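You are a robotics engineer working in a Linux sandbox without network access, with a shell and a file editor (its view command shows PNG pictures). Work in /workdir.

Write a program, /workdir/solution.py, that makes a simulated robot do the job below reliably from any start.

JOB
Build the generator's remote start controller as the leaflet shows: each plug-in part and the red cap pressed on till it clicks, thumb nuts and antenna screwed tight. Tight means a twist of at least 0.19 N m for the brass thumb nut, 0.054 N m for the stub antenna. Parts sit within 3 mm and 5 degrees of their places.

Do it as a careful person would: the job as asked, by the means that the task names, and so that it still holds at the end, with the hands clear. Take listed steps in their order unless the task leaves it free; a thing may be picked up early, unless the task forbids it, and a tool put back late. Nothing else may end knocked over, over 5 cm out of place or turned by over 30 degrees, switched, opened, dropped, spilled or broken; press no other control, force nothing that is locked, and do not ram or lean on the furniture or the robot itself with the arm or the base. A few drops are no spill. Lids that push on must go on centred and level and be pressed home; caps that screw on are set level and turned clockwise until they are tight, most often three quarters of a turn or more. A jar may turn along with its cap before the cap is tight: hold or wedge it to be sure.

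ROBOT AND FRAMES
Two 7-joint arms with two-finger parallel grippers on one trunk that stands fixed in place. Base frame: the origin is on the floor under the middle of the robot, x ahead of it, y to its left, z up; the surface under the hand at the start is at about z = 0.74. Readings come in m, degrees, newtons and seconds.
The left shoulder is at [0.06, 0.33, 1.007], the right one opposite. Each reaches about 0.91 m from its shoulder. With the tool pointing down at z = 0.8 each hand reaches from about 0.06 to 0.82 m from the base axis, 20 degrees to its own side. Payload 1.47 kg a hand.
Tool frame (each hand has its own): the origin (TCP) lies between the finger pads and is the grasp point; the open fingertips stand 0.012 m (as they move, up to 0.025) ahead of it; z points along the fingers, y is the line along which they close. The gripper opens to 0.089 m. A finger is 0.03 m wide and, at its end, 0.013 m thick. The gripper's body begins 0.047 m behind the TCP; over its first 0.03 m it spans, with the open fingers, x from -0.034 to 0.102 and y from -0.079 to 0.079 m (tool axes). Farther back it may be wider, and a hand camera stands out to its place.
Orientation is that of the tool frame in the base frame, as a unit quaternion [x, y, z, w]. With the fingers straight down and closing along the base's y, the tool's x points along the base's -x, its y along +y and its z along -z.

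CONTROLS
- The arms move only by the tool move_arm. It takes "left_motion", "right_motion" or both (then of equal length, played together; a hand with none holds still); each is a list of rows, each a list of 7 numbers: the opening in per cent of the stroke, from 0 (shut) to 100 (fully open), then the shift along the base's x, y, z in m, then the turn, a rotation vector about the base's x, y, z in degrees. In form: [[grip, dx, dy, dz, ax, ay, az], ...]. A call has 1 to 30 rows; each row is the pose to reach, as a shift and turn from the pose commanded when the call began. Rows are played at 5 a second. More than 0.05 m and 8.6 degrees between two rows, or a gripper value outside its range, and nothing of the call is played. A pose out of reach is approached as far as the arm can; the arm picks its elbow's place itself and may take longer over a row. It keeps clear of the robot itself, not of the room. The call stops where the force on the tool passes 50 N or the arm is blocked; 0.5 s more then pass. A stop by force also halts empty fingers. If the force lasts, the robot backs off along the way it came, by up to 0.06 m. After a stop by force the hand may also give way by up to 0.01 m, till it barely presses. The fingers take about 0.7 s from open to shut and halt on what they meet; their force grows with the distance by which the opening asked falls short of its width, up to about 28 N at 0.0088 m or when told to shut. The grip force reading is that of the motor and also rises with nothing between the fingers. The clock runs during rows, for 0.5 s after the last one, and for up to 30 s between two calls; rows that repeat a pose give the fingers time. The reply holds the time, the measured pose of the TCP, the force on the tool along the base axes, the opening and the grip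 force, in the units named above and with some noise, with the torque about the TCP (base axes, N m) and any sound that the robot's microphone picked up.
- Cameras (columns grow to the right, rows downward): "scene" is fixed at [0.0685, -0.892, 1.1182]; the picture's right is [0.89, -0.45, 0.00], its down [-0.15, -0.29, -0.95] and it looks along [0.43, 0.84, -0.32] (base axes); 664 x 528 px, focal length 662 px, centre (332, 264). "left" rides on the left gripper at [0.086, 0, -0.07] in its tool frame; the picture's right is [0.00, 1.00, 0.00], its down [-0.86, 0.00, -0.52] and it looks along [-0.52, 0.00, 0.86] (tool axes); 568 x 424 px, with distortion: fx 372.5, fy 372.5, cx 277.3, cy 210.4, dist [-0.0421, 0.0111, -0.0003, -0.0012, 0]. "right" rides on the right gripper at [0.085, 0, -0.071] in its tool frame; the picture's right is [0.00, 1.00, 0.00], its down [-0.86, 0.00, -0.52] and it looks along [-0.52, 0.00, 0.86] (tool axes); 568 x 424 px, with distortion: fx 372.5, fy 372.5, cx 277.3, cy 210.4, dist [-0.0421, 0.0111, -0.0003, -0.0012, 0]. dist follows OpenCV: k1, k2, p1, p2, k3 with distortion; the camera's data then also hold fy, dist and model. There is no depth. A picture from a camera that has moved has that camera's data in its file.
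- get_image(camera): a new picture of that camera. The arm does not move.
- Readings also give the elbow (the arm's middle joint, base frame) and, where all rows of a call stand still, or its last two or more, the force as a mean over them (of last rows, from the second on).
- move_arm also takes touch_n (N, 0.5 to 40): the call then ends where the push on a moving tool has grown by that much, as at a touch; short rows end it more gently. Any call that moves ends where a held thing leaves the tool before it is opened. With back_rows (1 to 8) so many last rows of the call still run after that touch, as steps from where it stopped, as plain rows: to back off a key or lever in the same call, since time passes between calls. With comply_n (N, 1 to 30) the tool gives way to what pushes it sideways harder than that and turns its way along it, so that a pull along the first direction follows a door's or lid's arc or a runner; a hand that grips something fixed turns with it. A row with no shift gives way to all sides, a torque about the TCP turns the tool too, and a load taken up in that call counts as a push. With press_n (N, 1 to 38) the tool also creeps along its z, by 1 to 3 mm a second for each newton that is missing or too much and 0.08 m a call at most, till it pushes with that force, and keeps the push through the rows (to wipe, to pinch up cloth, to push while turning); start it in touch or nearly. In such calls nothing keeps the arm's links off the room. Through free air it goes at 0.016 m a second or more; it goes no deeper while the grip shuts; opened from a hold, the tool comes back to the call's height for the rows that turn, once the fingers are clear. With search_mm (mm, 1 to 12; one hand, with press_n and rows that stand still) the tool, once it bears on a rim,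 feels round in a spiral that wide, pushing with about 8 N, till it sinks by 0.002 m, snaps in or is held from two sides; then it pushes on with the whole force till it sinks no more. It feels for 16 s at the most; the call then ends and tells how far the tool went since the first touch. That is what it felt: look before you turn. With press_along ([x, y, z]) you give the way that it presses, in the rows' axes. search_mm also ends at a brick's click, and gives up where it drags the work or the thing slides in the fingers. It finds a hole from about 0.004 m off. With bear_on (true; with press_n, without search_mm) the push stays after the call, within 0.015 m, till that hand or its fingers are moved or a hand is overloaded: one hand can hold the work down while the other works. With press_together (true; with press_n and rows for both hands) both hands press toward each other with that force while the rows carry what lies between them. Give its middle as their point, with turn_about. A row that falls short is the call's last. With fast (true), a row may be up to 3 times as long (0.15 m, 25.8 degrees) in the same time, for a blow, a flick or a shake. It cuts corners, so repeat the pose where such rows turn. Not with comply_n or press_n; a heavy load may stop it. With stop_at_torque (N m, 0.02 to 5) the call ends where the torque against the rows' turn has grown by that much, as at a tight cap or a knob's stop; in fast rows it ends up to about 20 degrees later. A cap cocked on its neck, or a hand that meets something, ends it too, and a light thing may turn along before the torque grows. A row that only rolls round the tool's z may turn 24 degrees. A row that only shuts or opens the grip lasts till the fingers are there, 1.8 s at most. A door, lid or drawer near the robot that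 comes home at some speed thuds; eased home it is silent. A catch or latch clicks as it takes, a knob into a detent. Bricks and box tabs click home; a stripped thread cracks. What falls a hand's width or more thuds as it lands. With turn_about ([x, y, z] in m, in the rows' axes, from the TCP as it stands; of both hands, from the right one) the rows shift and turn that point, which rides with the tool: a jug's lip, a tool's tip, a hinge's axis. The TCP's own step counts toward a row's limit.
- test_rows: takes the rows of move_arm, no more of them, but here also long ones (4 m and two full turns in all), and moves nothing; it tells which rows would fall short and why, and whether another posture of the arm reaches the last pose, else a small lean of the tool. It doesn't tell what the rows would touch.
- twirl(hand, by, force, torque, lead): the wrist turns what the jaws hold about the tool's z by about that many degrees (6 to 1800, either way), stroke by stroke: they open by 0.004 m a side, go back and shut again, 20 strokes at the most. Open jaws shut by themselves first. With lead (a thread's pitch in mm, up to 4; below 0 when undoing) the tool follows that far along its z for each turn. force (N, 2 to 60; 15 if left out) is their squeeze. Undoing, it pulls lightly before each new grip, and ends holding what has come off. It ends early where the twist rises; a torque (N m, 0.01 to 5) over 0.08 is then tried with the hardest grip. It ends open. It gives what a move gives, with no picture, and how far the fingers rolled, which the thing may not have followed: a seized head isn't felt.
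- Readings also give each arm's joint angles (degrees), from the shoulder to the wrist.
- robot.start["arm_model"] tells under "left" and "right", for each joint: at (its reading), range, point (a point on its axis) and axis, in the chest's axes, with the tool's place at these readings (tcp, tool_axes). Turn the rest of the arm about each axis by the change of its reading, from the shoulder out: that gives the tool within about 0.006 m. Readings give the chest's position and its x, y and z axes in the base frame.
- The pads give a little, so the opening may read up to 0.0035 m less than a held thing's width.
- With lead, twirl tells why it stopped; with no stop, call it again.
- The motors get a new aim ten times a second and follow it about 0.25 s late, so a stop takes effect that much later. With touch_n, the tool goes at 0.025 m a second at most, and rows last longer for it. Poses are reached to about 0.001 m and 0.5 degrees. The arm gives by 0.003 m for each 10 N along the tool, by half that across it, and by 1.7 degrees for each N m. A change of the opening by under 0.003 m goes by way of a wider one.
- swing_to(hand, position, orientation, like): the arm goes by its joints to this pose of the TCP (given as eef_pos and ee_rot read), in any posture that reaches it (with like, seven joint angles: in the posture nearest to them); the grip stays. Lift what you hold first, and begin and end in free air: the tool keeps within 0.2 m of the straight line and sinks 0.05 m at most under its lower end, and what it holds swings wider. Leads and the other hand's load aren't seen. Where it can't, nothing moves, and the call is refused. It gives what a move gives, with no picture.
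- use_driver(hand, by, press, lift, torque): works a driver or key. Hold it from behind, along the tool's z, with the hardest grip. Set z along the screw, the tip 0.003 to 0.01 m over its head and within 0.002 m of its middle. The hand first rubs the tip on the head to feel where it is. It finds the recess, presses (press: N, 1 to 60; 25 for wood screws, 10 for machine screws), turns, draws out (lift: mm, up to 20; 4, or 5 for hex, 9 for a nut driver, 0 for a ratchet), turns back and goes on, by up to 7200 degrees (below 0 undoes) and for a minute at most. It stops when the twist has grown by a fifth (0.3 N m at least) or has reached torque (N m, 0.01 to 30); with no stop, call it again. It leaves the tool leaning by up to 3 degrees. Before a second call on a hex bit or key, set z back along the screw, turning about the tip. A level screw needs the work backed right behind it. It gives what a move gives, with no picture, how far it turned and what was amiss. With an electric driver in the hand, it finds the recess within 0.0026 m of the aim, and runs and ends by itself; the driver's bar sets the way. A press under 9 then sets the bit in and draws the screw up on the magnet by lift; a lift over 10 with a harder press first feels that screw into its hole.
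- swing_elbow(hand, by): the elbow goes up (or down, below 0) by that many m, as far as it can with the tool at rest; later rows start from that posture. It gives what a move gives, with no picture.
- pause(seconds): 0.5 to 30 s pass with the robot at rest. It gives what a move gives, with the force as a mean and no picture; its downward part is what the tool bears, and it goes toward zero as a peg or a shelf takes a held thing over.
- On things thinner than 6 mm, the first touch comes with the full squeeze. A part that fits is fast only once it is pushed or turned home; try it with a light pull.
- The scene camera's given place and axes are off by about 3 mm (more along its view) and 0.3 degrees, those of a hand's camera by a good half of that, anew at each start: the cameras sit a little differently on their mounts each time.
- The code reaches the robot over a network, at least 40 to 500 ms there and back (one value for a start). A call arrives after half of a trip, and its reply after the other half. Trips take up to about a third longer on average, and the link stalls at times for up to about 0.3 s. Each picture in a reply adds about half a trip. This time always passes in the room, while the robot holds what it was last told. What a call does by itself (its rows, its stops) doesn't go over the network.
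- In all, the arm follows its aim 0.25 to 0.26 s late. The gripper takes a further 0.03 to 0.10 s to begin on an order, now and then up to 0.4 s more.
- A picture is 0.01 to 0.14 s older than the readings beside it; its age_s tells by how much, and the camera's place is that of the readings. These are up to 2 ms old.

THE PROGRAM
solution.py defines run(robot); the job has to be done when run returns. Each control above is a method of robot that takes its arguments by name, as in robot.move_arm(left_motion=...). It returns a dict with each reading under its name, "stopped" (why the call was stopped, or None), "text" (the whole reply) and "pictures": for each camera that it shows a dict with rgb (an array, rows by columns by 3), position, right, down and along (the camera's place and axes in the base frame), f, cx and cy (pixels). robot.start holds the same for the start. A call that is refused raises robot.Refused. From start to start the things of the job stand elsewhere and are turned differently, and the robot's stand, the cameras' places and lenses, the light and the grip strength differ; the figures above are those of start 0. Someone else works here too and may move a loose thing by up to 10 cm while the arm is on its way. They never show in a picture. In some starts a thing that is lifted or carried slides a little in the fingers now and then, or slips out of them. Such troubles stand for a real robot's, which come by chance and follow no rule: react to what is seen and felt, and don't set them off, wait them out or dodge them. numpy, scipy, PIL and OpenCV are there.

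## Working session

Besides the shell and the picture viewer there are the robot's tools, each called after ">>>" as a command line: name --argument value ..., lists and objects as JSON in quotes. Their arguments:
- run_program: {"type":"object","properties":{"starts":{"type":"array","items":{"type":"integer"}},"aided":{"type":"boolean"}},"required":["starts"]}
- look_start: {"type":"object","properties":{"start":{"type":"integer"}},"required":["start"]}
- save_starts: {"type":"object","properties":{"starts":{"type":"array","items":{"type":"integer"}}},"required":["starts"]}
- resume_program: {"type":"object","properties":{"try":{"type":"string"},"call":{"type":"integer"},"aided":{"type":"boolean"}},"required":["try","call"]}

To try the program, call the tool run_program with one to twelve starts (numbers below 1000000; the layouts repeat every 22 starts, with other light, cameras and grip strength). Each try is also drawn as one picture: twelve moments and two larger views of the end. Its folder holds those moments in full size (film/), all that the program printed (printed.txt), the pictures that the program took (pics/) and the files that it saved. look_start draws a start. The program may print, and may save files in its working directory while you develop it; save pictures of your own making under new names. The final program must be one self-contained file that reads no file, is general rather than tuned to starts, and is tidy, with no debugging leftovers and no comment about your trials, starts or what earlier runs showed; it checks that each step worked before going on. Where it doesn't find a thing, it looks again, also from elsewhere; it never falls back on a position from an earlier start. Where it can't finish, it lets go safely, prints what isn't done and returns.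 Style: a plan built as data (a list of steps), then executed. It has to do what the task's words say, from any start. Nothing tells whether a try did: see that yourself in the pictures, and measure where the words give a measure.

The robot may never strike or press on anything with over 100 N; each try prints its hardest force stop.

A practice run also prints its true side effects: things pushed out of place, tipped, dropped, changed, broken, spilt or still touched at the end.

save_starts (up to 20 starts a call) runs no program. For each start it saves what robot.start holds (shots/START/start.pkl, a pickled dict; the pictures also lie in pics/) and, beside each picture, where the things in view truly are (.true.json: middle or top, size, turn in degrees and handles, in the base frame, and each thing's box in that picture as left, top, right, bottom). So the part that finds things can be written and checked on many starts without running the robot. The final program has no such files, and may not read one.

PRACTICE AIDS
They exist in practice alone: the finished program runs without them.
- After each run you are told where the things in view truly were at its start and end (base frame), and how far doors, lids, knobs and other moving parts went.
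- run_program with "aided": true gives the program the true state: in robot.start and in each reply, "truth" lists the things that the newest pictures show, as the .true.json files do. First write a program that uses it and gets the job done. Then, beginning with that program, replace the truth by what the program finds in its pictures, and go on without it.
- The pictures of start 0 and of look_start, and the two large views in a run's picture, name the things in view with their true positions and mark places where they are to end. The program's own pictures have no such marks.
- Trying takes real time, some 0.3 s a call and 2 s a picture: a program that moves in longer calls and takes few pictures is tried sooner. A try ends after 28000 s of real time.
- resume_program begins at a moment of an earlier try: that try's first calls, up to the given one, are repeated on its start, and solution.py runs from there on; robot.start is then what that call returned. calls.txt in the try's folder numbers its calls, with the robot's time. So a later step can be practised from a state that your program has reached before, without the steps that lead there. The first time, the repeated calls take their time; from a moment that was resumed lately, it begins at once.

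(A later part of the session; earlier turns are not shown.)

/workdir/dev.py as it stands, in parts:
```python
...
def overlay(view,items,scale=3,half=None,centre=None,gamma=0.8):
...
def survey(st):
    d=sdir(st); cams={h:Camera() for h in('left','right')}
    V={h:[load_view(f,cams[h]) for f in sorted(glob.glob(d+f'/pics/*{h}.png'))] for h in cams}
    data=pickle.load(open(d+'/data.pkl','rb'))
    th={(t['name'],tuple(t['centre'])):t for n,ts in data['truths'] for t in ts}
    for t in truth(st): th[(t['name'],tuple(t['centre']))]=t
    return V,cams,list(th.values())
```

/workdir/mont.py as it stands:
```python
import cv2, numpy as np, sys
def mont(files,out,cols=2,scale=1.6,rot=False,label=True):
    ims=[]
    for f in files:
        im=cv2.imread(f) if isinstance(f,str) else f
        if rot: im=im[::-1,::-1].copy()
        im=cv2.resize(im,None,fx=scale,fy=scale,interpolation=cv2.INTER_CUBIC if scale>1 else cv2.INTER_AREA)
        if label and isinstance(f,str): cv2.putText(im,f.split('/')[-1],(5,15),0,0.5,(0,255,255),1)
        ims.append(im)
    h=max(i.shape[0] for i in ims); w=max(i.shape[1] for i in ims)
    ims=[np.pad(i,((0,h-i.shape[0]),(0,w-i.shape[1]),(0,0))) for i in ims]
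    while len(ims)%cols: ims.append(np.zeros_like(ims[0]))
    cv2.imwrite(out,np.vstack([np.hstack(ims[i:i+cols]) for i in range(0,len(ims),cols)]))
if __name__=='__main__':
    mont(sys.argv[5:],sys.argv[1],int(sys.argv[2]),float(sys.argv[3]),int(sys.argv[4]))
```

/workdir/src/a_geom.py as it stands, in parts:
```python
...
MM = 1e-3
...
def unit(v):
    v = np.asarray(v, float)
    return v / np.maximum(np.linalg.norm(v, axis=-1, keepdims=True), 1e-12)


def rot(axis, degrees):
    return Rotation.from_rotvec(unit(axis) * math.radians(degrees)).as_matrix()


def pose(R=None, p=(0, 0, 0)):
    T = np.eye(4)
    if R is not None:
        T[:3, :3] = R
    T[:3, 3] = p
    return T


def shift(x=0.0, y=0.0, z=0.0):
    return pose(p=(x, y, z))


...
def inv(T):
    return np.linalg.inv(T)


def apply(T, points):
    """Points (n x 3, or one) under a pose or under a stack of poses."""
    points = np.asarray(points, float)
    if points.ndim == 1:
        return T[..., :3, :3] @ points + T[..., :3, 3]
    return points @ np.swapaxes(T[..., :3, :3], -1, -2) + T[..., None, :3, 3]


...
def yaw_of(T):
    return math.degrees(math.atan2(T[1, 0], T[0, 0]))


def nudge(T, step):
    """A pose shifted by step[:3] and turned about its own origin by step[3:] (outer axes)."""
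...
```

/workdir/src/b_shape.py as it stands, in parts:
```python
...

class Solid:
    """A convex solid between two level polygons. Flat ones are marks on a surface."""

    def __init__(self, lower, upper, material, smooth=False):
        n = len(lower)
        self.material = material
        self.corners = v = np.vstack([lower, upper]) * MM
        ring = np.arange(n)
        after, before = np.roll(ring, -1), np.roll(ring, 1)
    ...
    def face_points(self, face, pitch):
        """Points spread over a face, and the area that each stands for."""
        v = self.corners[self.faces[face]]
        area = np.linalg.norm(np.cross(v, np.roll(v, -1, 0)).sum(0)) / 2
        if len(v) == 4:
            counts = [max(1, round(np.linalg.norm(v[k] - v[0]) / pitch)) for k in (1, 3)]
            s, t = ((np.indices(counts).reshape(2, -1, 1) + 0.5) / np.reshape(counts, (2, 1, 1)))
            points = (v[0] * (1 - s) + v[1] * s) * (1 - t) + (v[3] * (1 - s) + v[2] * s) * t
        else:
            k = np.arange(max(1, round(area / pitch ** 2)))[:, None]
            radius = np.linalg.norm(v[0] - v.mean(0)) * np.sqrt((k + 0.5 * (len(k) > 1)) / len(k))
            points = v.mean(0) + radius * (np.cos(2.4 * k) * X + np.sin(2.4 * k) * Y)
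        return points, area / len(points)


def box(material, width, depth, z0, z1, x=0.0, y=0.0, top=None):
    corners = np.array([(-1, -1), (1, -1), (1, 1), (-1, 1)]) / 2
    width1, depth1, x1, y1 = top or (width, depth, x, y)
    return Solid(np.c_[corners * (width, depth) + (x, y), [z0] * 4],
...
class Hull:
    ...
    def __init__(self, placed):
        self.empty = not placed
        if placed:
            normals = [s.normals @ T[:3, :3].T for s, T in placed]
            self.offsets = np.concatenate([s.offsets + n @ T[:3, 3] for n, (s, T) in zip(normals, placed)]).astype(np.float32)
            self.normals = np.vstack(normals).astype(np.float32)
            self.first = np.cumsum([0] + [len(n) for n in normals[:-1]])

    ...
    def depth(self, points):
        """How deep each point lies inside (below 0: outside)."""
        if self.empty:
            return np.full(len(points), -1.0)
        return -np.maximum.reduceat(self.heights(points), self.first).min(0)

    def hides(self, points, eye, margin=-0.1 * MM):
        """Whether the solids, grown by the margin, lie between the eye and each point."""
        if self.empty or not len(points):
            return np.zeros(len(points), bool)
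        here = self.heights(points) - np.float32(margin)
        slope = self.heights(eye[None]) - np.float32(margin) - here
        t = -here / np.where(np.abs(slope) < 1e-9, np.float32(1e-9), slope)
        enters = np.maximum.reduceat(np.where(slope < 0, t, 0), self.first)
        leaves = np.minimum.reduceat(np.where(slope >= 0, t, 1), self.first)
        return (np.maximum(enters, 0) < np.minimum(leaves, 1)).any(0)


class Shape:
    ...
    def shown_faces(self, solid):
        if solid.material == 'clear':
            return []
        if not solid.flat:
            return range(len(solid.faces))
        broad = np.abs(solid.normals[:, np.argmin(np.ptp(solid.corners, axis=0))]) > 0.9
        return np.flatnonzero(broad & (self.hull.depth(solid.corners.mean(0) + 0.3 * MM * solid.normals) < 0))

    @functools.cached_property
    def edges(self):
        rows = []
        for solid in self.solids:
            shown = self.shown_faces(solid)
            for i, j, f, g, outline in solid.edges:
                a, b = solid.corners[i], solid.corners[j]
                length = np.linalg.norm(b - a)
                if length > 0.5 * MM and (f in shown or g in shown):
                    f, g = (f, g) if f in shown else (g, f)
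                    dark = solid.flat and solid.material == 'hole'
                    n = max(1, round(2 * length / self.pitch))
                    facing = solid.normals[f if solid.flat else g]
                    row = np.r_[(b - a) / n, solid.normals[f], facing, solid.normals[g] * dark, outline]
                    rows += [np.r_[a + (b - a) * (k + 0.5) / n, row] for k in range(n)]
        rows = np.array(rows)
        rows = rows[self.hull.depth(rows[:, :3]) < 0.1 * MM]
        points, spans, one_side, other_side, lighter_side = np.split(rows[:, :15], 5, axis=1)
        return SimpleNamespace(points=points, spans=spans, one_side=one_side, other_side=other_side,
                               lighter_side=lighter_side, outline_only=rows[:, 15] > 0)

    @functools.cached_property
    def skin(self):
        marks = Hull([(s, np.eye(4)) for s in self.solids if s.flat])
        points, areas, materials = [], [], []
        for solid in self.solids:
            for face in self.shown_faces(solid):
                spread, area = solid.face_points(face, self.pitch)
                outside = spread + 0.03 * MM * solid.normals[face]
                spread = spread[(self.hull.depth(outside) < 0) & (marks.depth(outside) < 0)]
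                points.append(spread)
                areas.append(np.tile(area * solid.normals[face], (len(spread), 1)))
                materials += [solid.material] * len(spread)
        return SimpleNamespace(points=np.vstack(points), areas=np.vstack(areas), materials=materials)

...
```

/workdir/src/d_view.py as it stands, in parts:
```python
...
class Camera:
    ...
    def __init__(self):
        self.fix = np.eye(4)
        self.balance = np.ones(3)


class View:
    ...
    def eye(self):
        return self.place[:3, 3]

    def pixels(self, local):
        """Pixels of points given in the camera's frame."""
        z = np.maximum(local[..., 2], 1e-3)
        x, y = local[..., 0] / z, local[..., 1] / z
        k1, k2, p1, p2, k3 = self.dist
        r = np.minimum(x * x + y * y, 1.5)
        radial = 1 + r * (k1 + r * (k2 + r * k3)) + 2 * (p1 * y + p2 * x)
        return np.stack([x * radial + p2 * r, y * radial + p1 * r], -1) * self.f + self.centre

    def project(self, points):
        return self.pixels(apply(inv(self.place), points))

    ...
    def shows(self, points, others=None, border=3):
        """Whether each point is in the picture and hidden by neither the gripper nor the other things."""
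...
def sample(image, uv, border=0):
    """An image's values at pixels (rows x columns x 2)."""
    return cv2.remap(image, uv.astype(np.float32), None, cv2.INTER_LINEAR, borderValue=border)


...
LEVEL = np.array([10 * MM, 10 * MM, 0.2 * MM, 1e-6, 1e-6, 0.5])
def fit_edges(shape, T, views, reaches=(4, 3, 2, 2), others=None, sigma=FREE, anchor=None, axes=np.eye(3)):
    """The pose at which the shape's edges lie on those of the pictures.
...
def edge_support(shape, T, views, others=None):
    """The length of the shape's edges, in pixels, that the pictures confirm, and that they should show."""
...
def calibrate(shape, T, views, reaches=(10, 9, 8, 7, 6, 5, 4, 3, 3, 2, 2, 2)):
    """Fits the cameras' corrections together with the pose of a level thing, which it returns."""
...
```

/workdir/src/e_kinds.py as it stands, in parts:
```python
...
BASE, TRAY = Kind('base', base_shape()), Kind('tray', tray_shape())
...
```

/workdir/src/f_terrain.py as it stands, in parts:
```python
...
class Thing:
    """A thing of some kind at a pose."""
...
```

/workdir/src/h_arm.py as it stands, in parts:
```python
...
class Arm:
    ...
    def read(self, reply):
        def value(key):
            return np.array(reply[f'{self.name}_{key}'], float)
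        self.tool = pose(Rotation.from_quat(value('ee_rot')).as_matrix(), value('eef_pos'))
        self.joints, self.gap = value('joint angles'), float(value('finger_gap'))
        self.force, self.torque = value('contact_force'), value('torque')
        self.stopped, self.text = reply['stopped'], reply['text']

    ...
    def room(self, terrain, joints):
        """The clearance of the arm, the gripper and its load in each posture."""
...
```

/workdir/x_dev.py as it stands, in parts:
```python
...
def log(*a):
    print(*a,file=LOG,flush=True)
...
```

```bash
cd /workdir && cat > src/i_search.py <<'E'

# ---------------------------------------------------------------- colours

# material: its colour in ordinary light, how much its brightness varies, and how much white shine it shows
MATERIALS = {
    'wood': ((195, 172, 135), 0.25, 5), 'grey': ((145, 148, 158), 0.25, 5), 'paper': ((190, 186, 174), 0.3, 5),
    'metal': ((150, 150, 155), 0.5, 20), 'cream': ((185, 180, 165), 0.35, 8), 'black': ((25, 25, 27), 0.4, 12),
    'hole': ((35, 32, 30), 0.6, 8), 'pcb': ((25, 95, 50), 0.25, 10), 'brass': ((150, 110, 25), 0.45, 10),
    'yellow': ((210, 175, 25), 0.3, 15), 'green': ((25, 135, 55), 0.3, 15), 'red': ((175, 25, 22), 0.3, 15),
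    'blue': ((22, 70, 175), 0.3, 15), 'orange': ((200, 90, 22), 0.3, 12),
}
MATERIAL_INDEX = {name: i for i, name in enumerate([*MATERIALS, 'any'])}
LEVELS = 48


def colour_bins(rgb):
    levels = (np.sqrt(np.clip(rgb, 0, 255) / 256) * LEVELS).astype(np.int32)
    return levels @ np.array([LEVELS ** 2, LEVELS, 1], np.int32)


def colour_density(bins, blur):
    counts = np.bincount(bins.ravel(), minlength=LEVELS ** 3).reshape([LEVELS] * 3)
    return ndimage.gaussian_filter(counts / np.float32(bins.size), blur).ravel()


def material_densities(balance):
    """How likely each colour is on each material, for a camera with the given colour gains."""
    rng, count, tables = np.random.default_rng(0), 150000, []
    for colour, spread, shine in MATERIALS.values():
        light = np.exp(rng.normal(0, spread, (count, 1)) + rng.normal(0, 0.03, (count, 3)))
        rgb = (light * colour + shine * rng.exponential(1, (count, 1)) ** 1.5) * balance + rng.normal(0, 2, (count, 3))
        tables.append(colour_density(colour_bins(rgb), 0.6))
    return np.log(np.array(tables + [0 * tables[0]], np.float32) + 1e-7)


def learn_colours(camera, views):
    """Sets what a camera expects of each material and of the room at large."""
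    bins = np.concatenate([view.bins[::2, ::2][view.open[::2, ::2]] for view in views])
    camera.materials = material_densities(camera.balance)
    camera.room = np.log(colour_density(bins, 0.8) + 1e-6).astype(np.float32)


def balance_colours(camera, thing, views):
    """Takes a camera's colour gains from the grey and wooden tops of a thing."""
    skin, gains = thing.shape.skin, []
    for view, material in itertools.product(views, ('grey', 'wood')):
        points = apply(thing.T, skin.points[(skin.materials == material) & (unit(skin.areas)[:, 2] > 0.9)])
        rgb = sample(view.rgb, view.project(points[view.shows(points)])[None])[0].astype(float)
        gains.append(np.log(np.where(rgb.max(1, keepdims=True) < 252, rgb + 0.5, np.nan) / MATERIALS[material][0]))
    gains = np.vstack(gains)
    brightness = np.nan_to_num(gains.mean(1), nan=1)
    camera.balance = np.exp(np.median(brightness) + np.nanmedian(gains - brightness[:, None], 0))


class Evidence:
    """Tells how much better a thing at some pose would explain a picture's colours than the known things do."""

    def __init__(self, view, known=()):
        self.view, self.to_camera = view, inv(view.place)
        self.explained = view.camera.room[view.bins]
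        covered = {}
        for thing in known:
            for solid in thing.shape.solids:
                if solid.material in MATERIALS:
                    view.paint(covered.setdefault(solid.material, np.zeros_like(view.bins, np.uint8)), apply(thing.T, solid.corners))
        for material, mask in covered.items():
            mask = cv2.dilate(mask, np.ones((5, 5), np.uint8)) > 0
            self.explained[mask] = np.maximum(self.explained[mask], view.camera.materials[MATERIAL_INDEX[material], view.bins[mask]])

    def odds(self, local, materials):
        """The log odds for materials at points in the camera's frame, and whether the picture shows them."""
        uv = self.view.pixels(local) + 0.5
        u, v = (np.clip(uv[..., k], 0, size - 1).astype(np.int32) for k, size in enumerate(self.view.size))
        pixel = v * self.view.size[0] + u
        odds = self.view.camera.materials[materials, self.view.bins.ravel()[pixel]] - self.explained.ravel()[pixel]
        shown = self.view.open.ravel()[pixel] & (materials != MATERIAL_INDEX['any'])
        return np.clip(odds, -2.5, 5), shown

    def score(self, shape, poses, others=None):
        """For each pose: the log odds summed over the area that shows (mm2), and that area."""
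        looks = shape.looks
        to_camera = (self.to_camera @ poses).astype(np.float32)
        sight = -np.einsum('nji,nj->ni', to_camera[:, :3, :3], apply(to_camera, shape.middle))
        odds, shown = self.odds(apply(to_camera, looks.points), looks.materials)
        areas = looks.areas[np.argmax(sight @ SIGHTS.T, 1)] * shown
        if others:
            areas *= ~others.hides(apply(poses, looks.points).reshape(-1, 3), self.view.eye, -MM).reshape(areas.shape)
        return np.stack([np.sum(areas * odds, 1), areas.sum(1)])


def total_score(evidence, shape, poses, others=None):
    return sum(e.score(shape, poses, others) for e in evidence)


def sightings(evidence, material, height, size, count):
    """The places at a height where the pictures show the most of a material, in patches of a size."""
    cell = 4 * MM
    points = np.stack(np.meshgrid(np.arange(0.1, 1.15, cell), np.arange(-0.8, 0.8, cell), [height], indexing='ij'), -1)[:, :, 0]
    total = seen = 0
    for e in evidence:
        odds, shown = e.odds(apply(e.to_camera, points).astype(np.float32), MATERIAL_INDEX[material])
        total, seen = total + np.maximum(odds, -0.5) * shown, seen + shown
    merit = cv2.GaussianBlur(total / (seen + 0.7), None, size / cell / 3)
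    peaks = np.flatnonzero((merit == ndimage.maximum_filter(merit, 2 * round(size / cell / 2) + 1)) & (merit > 0))
    return points.reshape(-1, 3)[peaks[np.argsort(-merit.ravel()[peaks])[:count]]]


def distinct(shape, poses, scores, count, apart):
    """The best poses that differ from each other."""
    order, kept = np.argsort(-scores), []
    corners = apply(poses[order], shape.middle + shape.radius * np.eye(3))
    alive = np.ones(len(order), bool)
    while alive.any() and len(kept) < count:
        best = alive.argmax()
        kept.append(order[best])
        alive &= np.linalg.norm(corners - corners[best], axis=2).max(1) > apart * shape.radius
    return poses[kept]


def climb(shape, poses, rate, settle, spread, rounds=8, tries=24):
    """Improves each pose by random steps that get smaller."""
    rng = np.random.default_rng(0)
    centre = shift(*shape.middle)
    for size in np.geomspace(1, 0.15, rounds):
        steps = rng.normal(size=(len(poses), tries, 6)) * spread * size
        steps[:, 0] = 0
        trials = settle((nudge((poses @ centre)[:, None], steps) @ inv(centre)).reshape(-1, 4, 4))
        scores = rate(trials).reshape(len(poses), tries)
        poses = trials[scores.argmax(1) + tries * np.arange(len(poses))]
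    return poses, scores.max(1)
E
python3 - <<'E'
s=open('/workdir/src/b_shape.py').read()
s=s.replace("areas=np.vstack(areas), materials=materials)","areas=np.vstack(areas), materials=np.array(materials))")
s=s.replace('''    @functools.cached_property
    def outside(self):''','''    @functools.cached_property
    def looks(self):
        """A few hundred of the skin's points, and the area (mm2) that each shows along each of the SIGHTS."""
        skin = self.skin
        size = np.linalg.norm(skin.areas, axis=1) * (skin.areas[:, 2] >= 0 if self.radius > 0.06 else 1)
        picks, counts = np.unique(np.searchsorted(np.cumsum(size), np.linspace(0, size.sum(), 452)[1:-1]), return_counts=True)
        points, areas = skin.points[picks], unit(skin.areas[picks]) * counts[:, None] * size.sum() / 450 / MM ** 2
        shown = [np.maximum(areas @ sight, 0) * ~self.hull.hides(points, 100 * sight) for sight in SIGHTS]
        return SimpleNamespace(points=points.astype(np.float32), areas=np.array(shown, np.float32),
                               materials=np.array([MATERIAL_INDEX[m] for m in skin.materials[picks]]))

    @functools.cached_property
    def outside(self):''')
s=s.replace('''class Solid:''','''def sphere_points(count):
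    k = np.arange(count)
    z = 1 - (2 * k + 1) / count
    return np.c_[np.sqrt(1 - z * z)[:, None] * np.c_[np.cos(2.4 * k), np.sin(2.4 * k)], z]


SIGHTS = sphere_points(300)


class Solid:''',1)
open('/workdir/src/b_shape.py','w').write(s)
s=open('/workdir/src/a_geom.py').read()
s=s.replace("    points = np.asarray(points, float)\n    if points.ndim == 1:","    points = np.asarray(points)\n    if points.ndim == 1:")
open('/workdir/src/a_geom.py','w').write(s)
s=open('/workdir/src/d_view.py').read()
s=s.replace('''    def pixels(self, local):''','''    @functools.cached_property
    def bins(self):
        return colour_bins(cv2.GaussianBlur(self.rgb.astype(np.float32), (3, 3), 0.6))

    @functools.cached_property
    def open(self):
        """The pixels that show the room rather than the gripper."""
        covered = np.ones(self.rgb.shape[:2], np.uint8)
        covered[1:-1, 1:-1] = 0
        for solid, T in self.gripper.placed:
            self.paint(covered, apply(T, solid.corners))
        return cv2.dilate(covered, np.ones((5, 5), np.uint8)) == 0

    def paint(self, mask, corners):
        """Fills the outline of a convex solid in a mask."""
        local = apply(inv(self.place), corners)
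        if local[:, 2].min() > 0.01:
            cv2.fillConvexPoly(mask, cv2.convexHull(np.round(self.pixels(local)).astype(np.int32)), 1)

    def pixels(self, local):''')
s=s.replace("        self.balance = np.ones(3)\n","        self.balance = np.ones(3)\n        self.materials = self.room = None\n")
open('/workdir/src/d_view.py','w').write(s)
s=open('/workdir/src/b_shape.py').read()
s=s.replace("""        self.empty = not placed
        if placed:""","""        self.placed = placed
        if placed:""").replace("if self.empty:","if not self.placed:").replace("if self.empty or not len(points):","if not self.placed or not len(points):")
open('/workdir/src/b_shape.py','w').write(s)
E
cat > t2.py <<'E'
exec(open('dev.py').read())
out={}
def find_level(shape,ev,seeds,key,table=0.74):
    poses=np.array([pose(rot(Z,a),p)@shift(*-key) for p in seeds for a in range(0,360,10)])
    poses[:,2,3]=table
    rate=lambda P: total_score(ev,shape,P)[0]
    poses=distinct(shape,poses,rate(poses),6,0.3)
    poses,sc=climb(shape,poses,rate,lambda P:P,np.array([0.025,0.025,0,0,0,0.12]),10)
    return poses[np.argsort(-sc)],np.sort(sc)[::-1]
for st in range(22):
    V,cams,th=survey(st)
    t0=time.time()
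    vs=[V[h][0] for h in V]
    for h in V: learn_colours(cams[h],V[h][:2])
    ev=[Evidence(v) for v in [V['right'][0],V['left'][0]]]
    seeds=sightings(ev,'yellow',0.752,0.03,8)
    P,sc=find_level(BASE.shape,ev,seeds,np.array([0,-93.3,12])*MM)
    print(st,(P[0][:2,3]*1e3).round(),round(yaw_of(P[0]),1),(sc[:3]/1000).round(),round(time.time()-t0,1),end=' ')
    T=fit_edges(BASE.shape,P[0],V['right'][1:5],(12,10),sigma=LEVEL)
    r={}
    for h in V:
        Th=calibrate(BASE.shape,T,V[h][1:5]); f,t=edge_support(BASE.shape,Th,V[h][1:5])
        balance_colours(cams[h],Thing(BASE,Th),V[h][1:5])
        r[h]=(Th,cams[h].fix,cams[h].balance); print(h[0],(Th[:3,3]*1e3).round(1),round(yaw_of(Th),2),cams[h].balance.round(2),round(f/t,2),end=' | ')
    print()
    out[st]=r
pickle.dump(out,open('cal.pkl','wb'))
E
time python3 t2.py
```

```text
0 [ 179. -150.] 145.3 [0. 0. 0.] 1.9 Traceback (most recent call last):
  File "/workdir/t2.py", line 23, in <module>
    balance_colours(cams[h],Thing(BASE,Th),V[h][1:5])
    ~~~~~~~~~~~~~~~^^^^^^^^^^^^^^^^^^^^^^^^^^^^^^^^^^
  File "/workdir/src/i_search.py", line 48, in balance_colours
    rgb = sample(view.rgb, view.project(points[view.shows(points)])[None])[0].astype(float)
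          ~~~~~~^^^^^^^^^^^^^^^^^^^^^^^^^^^^^^^^^^^^^^^^^^^^^^^^^^^^^^^^^^
  File "/workdir/src/d_view.py", line 80, in sample
    return cv2.remap(image, uv.astype(np.float32), None, cv2.INTER_LINEAR, borderValue=border)
           ~~~~~~~~~^^^^^^^^^^^^^^^^^^^^^^^^^^^^^^^^^^^^^^^^^^^^^^^^^^^^^^^^^^^^^^^^^^^^^^^^^^
cv2.error: OpenCV(4.12.0) /io/opencv/modules/imgproc/src/imgwarp.cpp:1703: error: (-215:Assertion failed) !_map1.empty() in function 'remap'


real	0m3.443s
user	0m3.218s
sys	0m0.220s
```

```bash
cd /workdir && cat > t3.py <<'E'
exec(open('dev.py').read())
V,cams,th=survey(0)
for h in V: learn_colours(cams[h],V[h][:2])
v=V['right'][0]; e=Evidence(v)
ims=[v.rgb[...,::-1].copy()]
for m in ('wood','grey','yellow','black','green','brass','red'):
    o=np.clip(v.camera.materials[MATERIAL_INDEX[m],v.bins]-e.explained,-2.5,5)*v.open
    im=np.stack([np.clip(-o*60,0,255),np.clip(o*60,0,255),np.clip(o*100,0,255)],-1).astype('uint8'); ims.append(im)
mont(ims,'v/a.png',4,0.7,rot=True)
print(v.rgb[150,450],v.rgb[100,150],v.rgb[300,100])
E
python3 t3.py
```

```text
[151 147 145] [190 157 114] [24 22 19]
```

View /workdir/v/a.png

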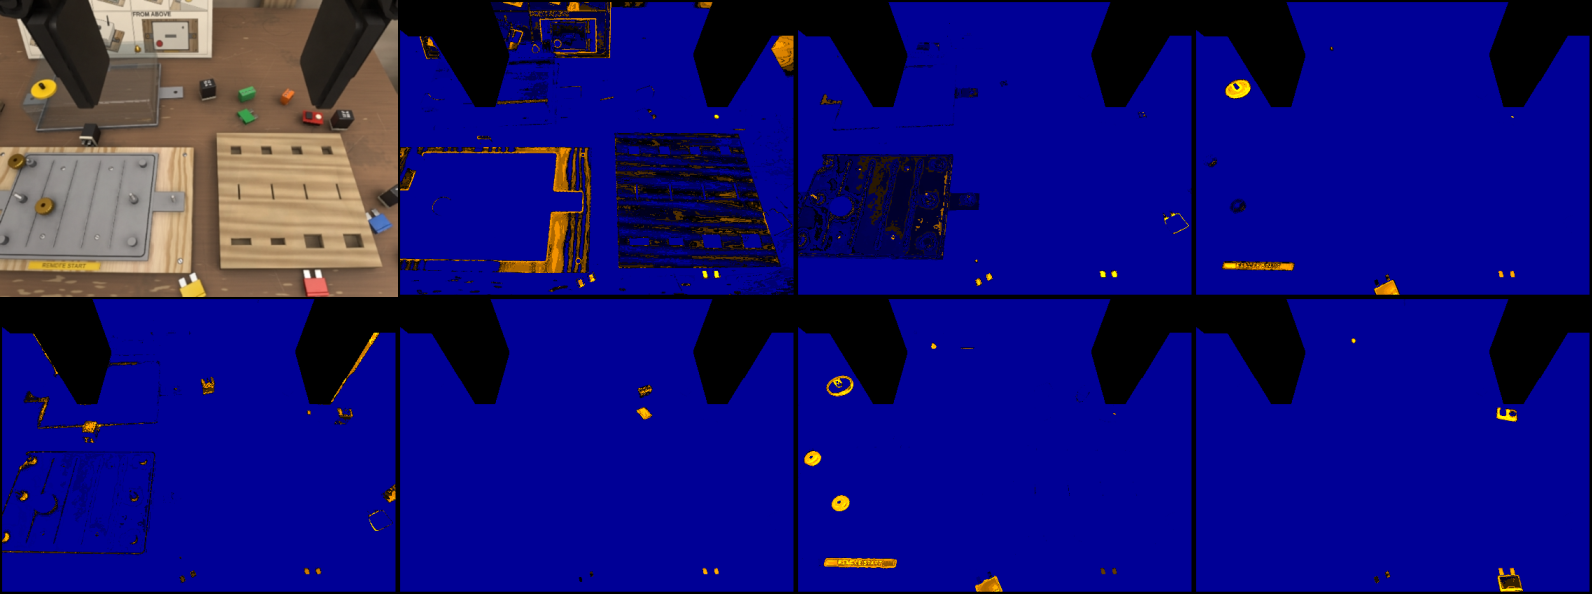

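```bash
cd /workdir && python3 - <<'E'
s=open('/workdir/src/i_search.py').read()
s=s.replace("""    camera.room = np.log(colour_density(bins, 0.8) + 1e-6).astype(np.float32)""",
"""    camera.room = np.logaddexp(camera.materials[MATERIAL_INDEX['table']] - 0.5, np.log(colour_density(bins, 3) + 3e-6)).astype(np.float32)""")
s=s.replace("""MATERIALS = {
""","""MATERIALS = {
    'table': ((115, 85, 65), 0.3, 5),
""")
s=s.replace("light = np.exp(rng.normal(0, spread, (count, 1)) + rng.normal(0, 0.03, (count, 3)))","light = np.exp(rng.normal(0, spread, (count, 1)) + rng.normal(0, 0.04, (count, 3)))")
open('/workdir/src/i_search.py','w').write(s)
s=open('/workdir/src/d_view.py').read()
s=s.replace("""        covered = np.ones(self.rgb.shape[:2], np.uint8)
        covered[1:-1, 1:-1] = 0
        for solid, T in self.gripper.placed:
            self.paint(covered, apply(T, solid.corners))
        return cv2.dilate(covered, np.ones((5, 5), np.uint8)) == 0""","""        covered = np.zeros(self.rgb.shape[:2], np.uint8)
        for solid, T in self.gripper.placed:
            self.paint(covered, apply(T, solid.corners))
        return np.pad(cv2.dilate(covered, np.ones((13, 13), np.uint8))[1:-1, 1:-1] == 0, 1)""")
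open('/workdir/src/d_view.py','w').write(s)
E
time python3 t2.py
```

```text
0 [490.  51.] -90.0 [155. 153. 153.] 1.6 l [494.9  49.8 740.8] -90.01 [0.94 0.9  0.86] 0.69 | r [494.5  50.1 741.2] -90.17 [0.95 0.91 0.83] 0.68 | 
1 [494.  48.] -90.1 [255. 252. 249.] 1.3 l [495.4  50.7 740.4] -90.07 [1.02 1.07 1.14] 0.63 | r [494.9  50.2 741.9] -89.57 [1.03 1.02 1.  ] 0.69 | 
2 [498. -47.] -89.6 [131. 130. 129.] 1.2 l [495.7 -49.4 741.6] -90.34 [0.94 0.89 0.82] 0.69 | r [495.8 -49.9 741.2] -89.68 [1.1  1.05 0.98] 0.72 | 
3 [542.   3.] -89.1 [162. 160. 160.] 1.2 l [544.6   1.1 740.8] -90.02 [0.91 0.93 0.94] 0.67 | r [544.8   0.9 742.2] -90.11 [0.93 0.95 0.95] 0.72 | 
4 [494.  -8.] -88.9 [64. 61. 15.] 1.5 l [494.3  -4.7 741.8] -90.05 [1.16 1.09 0.99] 0.46 | r [494.7  -4.6 740.8] -89.99 [1.13 1.06 0.99] 0.48 | 
5 [493.  98.] -89.1 [203. 203. 201.] 1.1 l [495.7 100.  740.8] -90.31 [1.13 1.13 1.06] 0.74 | r [495.2  99.8 740.9] -89.97 [1.08 1.06 1.  ] 0.7 | 
6 [ 544. -101.] -90.1 [166. 163. 162.] 1.3 l [545.7 -99.8 739.5] -90.07 [1.19 1.18 1.18] 0.72 | r [ 545.3 -100.3  741. ] -89.71 [1.28 1.3  1.3 ] 0.69 | 
7 [544.   2.] -89.3 [165. 164. 160.] 1.3 l [545.7  -0.2 739.5] -89.92 [0.83 0.83 0.82] 0.7 | r [545.   -0.3 741.4] -89.91 [0.91 0.9  0.87] 0.69 | 
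8 [492. -50.] -88.9 [214. 214. 213.] 1.5 l [494.6 -49.2 739.6] -89.89 [1.25 1.23 1.18] 0.69 | r [494.9 -49.6 741.4] -89.73 [1.2  1.2  1.16] 0.61 | 
9 [494. -98.] -91.2 [171. 171. 171.] 1.2 l [494.6 -99.2 741.4] -90.03 [1.01 1.02 1.  ] 0.7 | r [494.8 -99.6 741. ] -89.93 [1.1  1.11 1.08] 0.72 | 
10 [493.   2.] -89.0 [194. 193. 192.] 1.2 l [495.2   0.9 740.8] -89.99 [0.92 0.95 0.95] 0.62 | r [495.7   0.3 740.3] -89.91 [0.93 0.9  0.89] 0.68 | 
11 [548.   4.] -88.8 [217. 216. 101.] 1.1 l [545.5   0.6 741.3] -90.04 [0.93 0.92 0.91] 0.48 | r [544.8  -0.  740.8] -90.05 [1.   1.04 1.07] 0.7 | 
12 [ 448. -102.] -90.0 [170. 168. 168.] 1.2 l [ 445.6 -100.7  740.9] -90.62 [1.1 1.1 1.1] 0.65 | r [ 444.9 -100.8  740.9] -90.29 [1.15 1.15 1.14] 0.67 | 
13 [ 494. -101.] -88.7 [166. 166. 166.] 1.1 l [494.7 -99.2 740.1] -89.83 [1.05 1.03 0.95] 0.65 | r [495.1 -99.8 740.8] -89.84 [0.91 0.9  0.83] 0.71 | 
14 [544. -49.] -90.1 [163. 162. 160.] 1.3 l [545.5 -50.1 739.9] -90.29 [1.24 1.21 1.21] 0.72 | r [545. -50. 740.] -89.8 [1.29 1.26 1.27] 0.69 | 
15 [539. -64.] -118.2 [56. 40. 14.] 1.5 l [538.4 -63.8 739. ] -118.2 [1.26 1.27 1.28] 0.13 | r [538.3 -63.6 739.2] -118.14 [1.34 1.41 1.46] 0.14 | 
16 [493.  47.] -89.5 [206. 205. 204.] 1.3 l [495.2  49.6 740.2] -90.24 [0.99 0.97 0.98] 0.71 | r [494.8  50.2 742.3] -89.82 [0.98 0.99 1.02] 0.72 | 
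17 [296.  49.] 52.5 [  5.  -2. -13.] 1.5 l [296.7  48.  742.2] 52.18 [1.07 1.04 0.99] 0.09 | r [297.2  48.1 740.3] 52.19 [1.08 1.03 0.97] 0.1 | 
18 [547. -47.] -90.0 [160. 158. 157.] 1.3 l [544.2 -50.5 740.4] -89.83 [0.78 0.84 0.85] 0.67 | r [544.3 -49.9 741.2] -89.96 [0.87 0.86 0.84] 0.66 | 
19 [548.   1.] -90.3 [188. 186. 185.] 1.1 l [544.6  -0.1 740.7] -90.16 [0.92 0.93 0.91] 0.68 | r [544.7   0.5 740.8] -89.91 [0.81 0.81 0.79] 0.68 | 
20 [548.   1.] -89.2 [181. 179. 176.] 1.3 l [545.3   0.5 741.6] -90.11 [0.96 0.95 0.95] 0.7 | r [545.8   0.2 741.2] -89.96 [1.01 1.01 1.02] 0.68 | 
21 [448.  -1.] -89.5 [86. 85. 80.] 1.2 l [444.4   0.3 740.4] -89.89 [1.12 1.05 0.98] 0.72 | r [444.8   0.6 741.1] -90.36 [0.91 0.85 0.8 ] 0.72 | 
real	1m7.880s
user	1m6.725s
sys	0m1.097s
```

```bash
cd /workdir && python3 - <<'E'
s=open('/workdir/src/b_shape.py').read()
old=s[s.index("        if len(v) == 4:\n"):s.index("        return points, area / len(points)")]
new='''        k = np.arange(max(1, round(area / pitch ** 2)))[:, None]
        s, t = (k + 0.5) / len(k), (0.5 + 0.618034 * k) % 1
        if len(v) == 4:
            s, t = (s, t) if np.linalg.norm(v[1] - v[0]) > np.linalg.norm(v[3] - v[0]) else (t, s)
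            points = (v[0] * (1 - s) + v[1] * s) * (1 - t) + (v[3] * (1 - s) + v[2] * s) * t
        else:
            radius = np.linalg.norm(v[0] - v.mean(0)) * np.sqrt(s) * (len(k) > 1)
            points = v.mean(0) + radius * (np.cos(2 * np.pi * t) * X + np.sin(2 * np.pi * t) * Y)
'''
s=s.replace(old,new)
s=s.replace("np.linspace(0, size.sum(), 452)[1:-1])","np.linspace(0, size.sum(), count + 2)[1:-1])").replace("size.sum() / 450 /","size.sum() / count /")
s=s.replace("""        skin = self.skin
        size = np.linalg.norm(skin.areas, axis=1) * (skin.areas[:, 2] >= 0 if self.radius > 0.06 else 1)""","""        skin, large = self.skin, self.radius > 0.06
        count = 900 if large else 450
        size = np.linalg.norm(skin.areas, axis=1) * (unit(skin.areas)[:, 2] > -0.5 if large else 1)""")
open('/workdir/src/b_shape.py','w').write(s)
E
cat > t2.py <<'E'
exec(open('dev.py').read())
out={}
def find_level(shape,ev,seeds,key,table=0.74):
    poses=np.array([pose(rot(Z,a),p)@shift(*-key) for p in seeds for a in range(0,360,10)])
    poses[:,2,3]=table
    rate=lambda P: total_score(ev,shape,P)[0]
    poses=distinct(shape,poses,rate(poses),5,0.3)
    poses,sc=climb(shape,poses,rate,lambda P:P,np.array([0.025,0.025,0,0,0,0.12]),10)
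    poses,sc=climb(shape,poses[[sc.argmax()]],rate,lambda P:P,np.array([0.005,0.005,0,0,0,0.03]),5)
    return poses[np.argsort(-sc)],np.sort(sc)[::-1]
for st in range(22):
    V,cams,th=survey(st)
    t0=time.time()
    g={}
    for h in V:
        g[h]=np.percentile(np.vstack([v.rgb[v.open] for v in (V[h][0],V[h][5])]).mean(1),35)/100
        cams[h].balance=np.ones(3)*g[h]
        learn_colours(cams[h],V[h][:2])
    ev=[Evidence(v) for v in [V['right'][0],V['left'][0],V['right'][4]]]
    seeds=sightings(ev,'yellow',0.752,0.03,8)
    P,sc=find_level(BASE.shape,ev,seeds,np.array([0,-93.3,12])*MM)
    print(st,(P[0][:2,3]*1e3).round(),round(yaw_of(P[0]),1),(sc[:3]/1000).round(),round(time.time()-t0,1),end=' ')
    T=P[0]
    r={}
    for h in V:
        Th=calibrate(BASE.shape,T,V[h][1:5]); f,t=edge_support(BASE.shape,Th,V[h][1:5])
        balance_colours(cams[h],Thing(BASE,Th),V[h][1:5])
        r[h]=(Th,cams[h].fix,cams[h].balance); print(h[0],(Th[:3,3]*1e3).round(1),round(yaw_of(Th),2),round(g[h]/cams[h].balance.mean(),2),round(f/t,2),end=' | ')
    print()
    out[st]=r
pickle.dump(out,open('cal.pkl','wb'))
E
time python3 t2.py
```

```text
0 [494.  51.] -90.1 [221.] 2.1 l [494.9  49.8 740.8] -90.01 0.87 0.69 | r [494.5  50.1 741.2] -90.17 1.03 0.68 | 
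1 [495.  49.] -89.7 [372.] 1.7 l [495.4  50.7 740.4] -90.07 0.84 0.63 | r [494.9  50.2 741.9] -89.57 0.95 0.69 | 
2 [496. -50.] -89.7 [203.] 1.8 l [495.7 -49.4 741.6] -90.34 0.86 0.69 | r [495.8 -49.9 741.2] -89.68 1.0 0.72 | 
3 [542.   3.] -88.9 [297.] 1.5 l [544.6   1.1 740.8] -90.02 0.9 0.67 | r [544.8   0.9 742.2] -90.11 0.99 0.73 | 
4 [495.  -2.] -89.9 [98.] 1.9 l [494.3   0.1 742.1] -90.16 0.92 0.65 | r [494.7   0.5 741.2] -90.04 1.06 0.69 | 
5 [494. 100.] -90.1 [307.] 1.8 l [495.7 100.  740.8] -90.31 0.86 0.74 | r [495.2  99.8 740.9] -89.97 0.97 0.7 | 
6 [ 545. -100.] -90.0 [322.] 1.9 l [545.7 -99.8 739.5] -90.07 0.82 0.72 | r [ 545.3 -100.3  741. ] -89.71 0.95 0.69 | 
7 [548.  -1.] -90.3 [291.] 1.5 l [545.7  -0.2 739.4] -89.92 0.84 0.7 | r [545.   -0.3 741.4] -89.91 0.95 0.69 | 
8 [493. -49.] -90.0 [323.] 1.6 l [494.6 -49.2 739.6] -89.9 0.88 0.69 | r [494.9 -49.6 741.4] -89.73 0.98 0.61 | 
9 [494. -97.] -90.3 [290.] 1.3 l [494.6 -99.2 741.4] -90.03 0.85 0.7 | r [494.8 -99.6 741. ] -89.93 0.97 0.72 | 
10 [494.  -0.] -90.0 [310.] 1.5 l [495.2   0.9 740.8] -89.99 0.85 0.62 | r [495.7   0.3 740.3] -89.91 1.07 0.68 | 
11 [548.   1.] -89.7 [315.] 1.5 l [546.2   1.1 752.3] -90.34 0.89 0.47 | r [544.8  -0.  740.8] -90.05 0.93 0.7 | 
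12 [ 445. -101.] -89.4 [267.] 1.6 l [ 445.6 -100.7  740.9] -90.62 0.9 0.65 | r [ 444.9 -100.8  740.9] -90.29 0.98 0.67 | 
13 [ 495. -100.] -90.2 [265.] 1.5 l [494.7 -99.2 740.1] -89.83 0.82 0.65 | r [495.1 -99.8 740.8] -89.84 0.99 0.71 | 
14 [544. -50.] -89.6 [293.] 1.4 l [545.5 -50.1 739.9] -90.29 0.89 0.72 | r [545. -50. 740.] -89.8 0.97 0.69 | 
15 [546. -50.] -120.9 [123.] 1.5 l [546.1 -50.  738.1] -121.2 0.94 0.13 | r [546.4 -49.9 739.3] -121.27 1.09 0.13 | 
16 [494.  48.] -91.2 [312.] 1.6 l [495.2  49.6 740.2] -90.24 0.96 0.71 | r [494.8  50.2 742.3] -89.82 0.94 0.72 | 
17 [345.  -2.] -89.8 [173.] 1.5 l [345.1   0.2 740.5] -90.3 0.82 0.7 | r [345.3  -0.2 740.2] -89.75 0.94 0.68 | 
18 [545. -49.] -89.6 [263.] 1.6 l [544.2 -50.5 740.4] -89.83 0.98 0.67 | r [544.3 -49.9 741.2] -89.96 1.07 0.66 | 
19 [546.   1.] -90.1 [339.] 1.8 l [544.6  -0.1 740.7] -90.16 0.84 0.68 | r [544.7   0.5 740.8] -89.91 1.02 0.68 | 
20 [546.   1.] -89.8 [316.] 1.4 l [545.3   0.5 741.6] -90.11 0.93 0.7 | r [545.8   0.2 741.2] -89.97 1.04 0.68 | 
21 [445.  -3.] -90.5 [129.] 1.5 l [444.4   0.3 740.4] -89.89 0.87 0.72 | r [444.8   0.6 740.9] -90.36 1.01 0.72 | 
real	1m12.814s
user	1m11.857s
sys	0m0.836s
```

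```bash
cd /workdir && cat > t3.py <<'E'
exec(open('dev.py').read())
V,cams,th=survey(15)
for h in V:
    cams[h].balance=np.ones(3)*1.4; learn_colours(cams[h],V[h][:2])
ims=[]
for v in (V['right'][0],V['left'][0]):
  e=Evidence(v)
  ims.append(v.rgb[...,::-1].copy())
  for m in ('wood','grey','yellow'):
    o=np.clip(v.camera.materials[MATERIAL_INDEX[m],v.bins]-e.explained,-2.5,5)*v.open
    im=np.stack([np.clip(-o*60,0,255),np.clip(o*60,0,255),np.clip(o*100,0,255)],-1).astype('uint8'); ims.append(im)
ev=[Evidence(v) for v in [V['right'][0],V['left'][0],V['right'][4]]]
print(sightings(ev,'yellow',0.752,0.03,8))
print(total_score(ev,BASE.shape,np.array([pose(rot(Z,a),(0.546,-0.05,0.74)) for a in(-90,-121)])))
cal=pickle.load(open('cal.pkl','rb'))
V,cams,th=survey(11); 
for v in V['left'][1:5]: ims.append(overlay(v,[(BASE.shape,cal[11]['right'][0])],1)[::-1,::-1])
mont(ims,'v/a.png',4,0.7,rot=True)
E
python3 t3.py
```

```text
[[ 0.808 -0.028  0.752]
 [ 0.78  -0.392  0.752]
 [ 0.792  0.048  0.752]
 [ 1.004  0.04   0.752]
 [ 0.976 -0.04   0.752]
 [ 0.924  0.048  0.752]
 [ 0.496  0.088  0.752]
 [ 1.012 -0.112  0.752]]
[[242207.34 122641.82]
 [133742.11 141076.28]]
```

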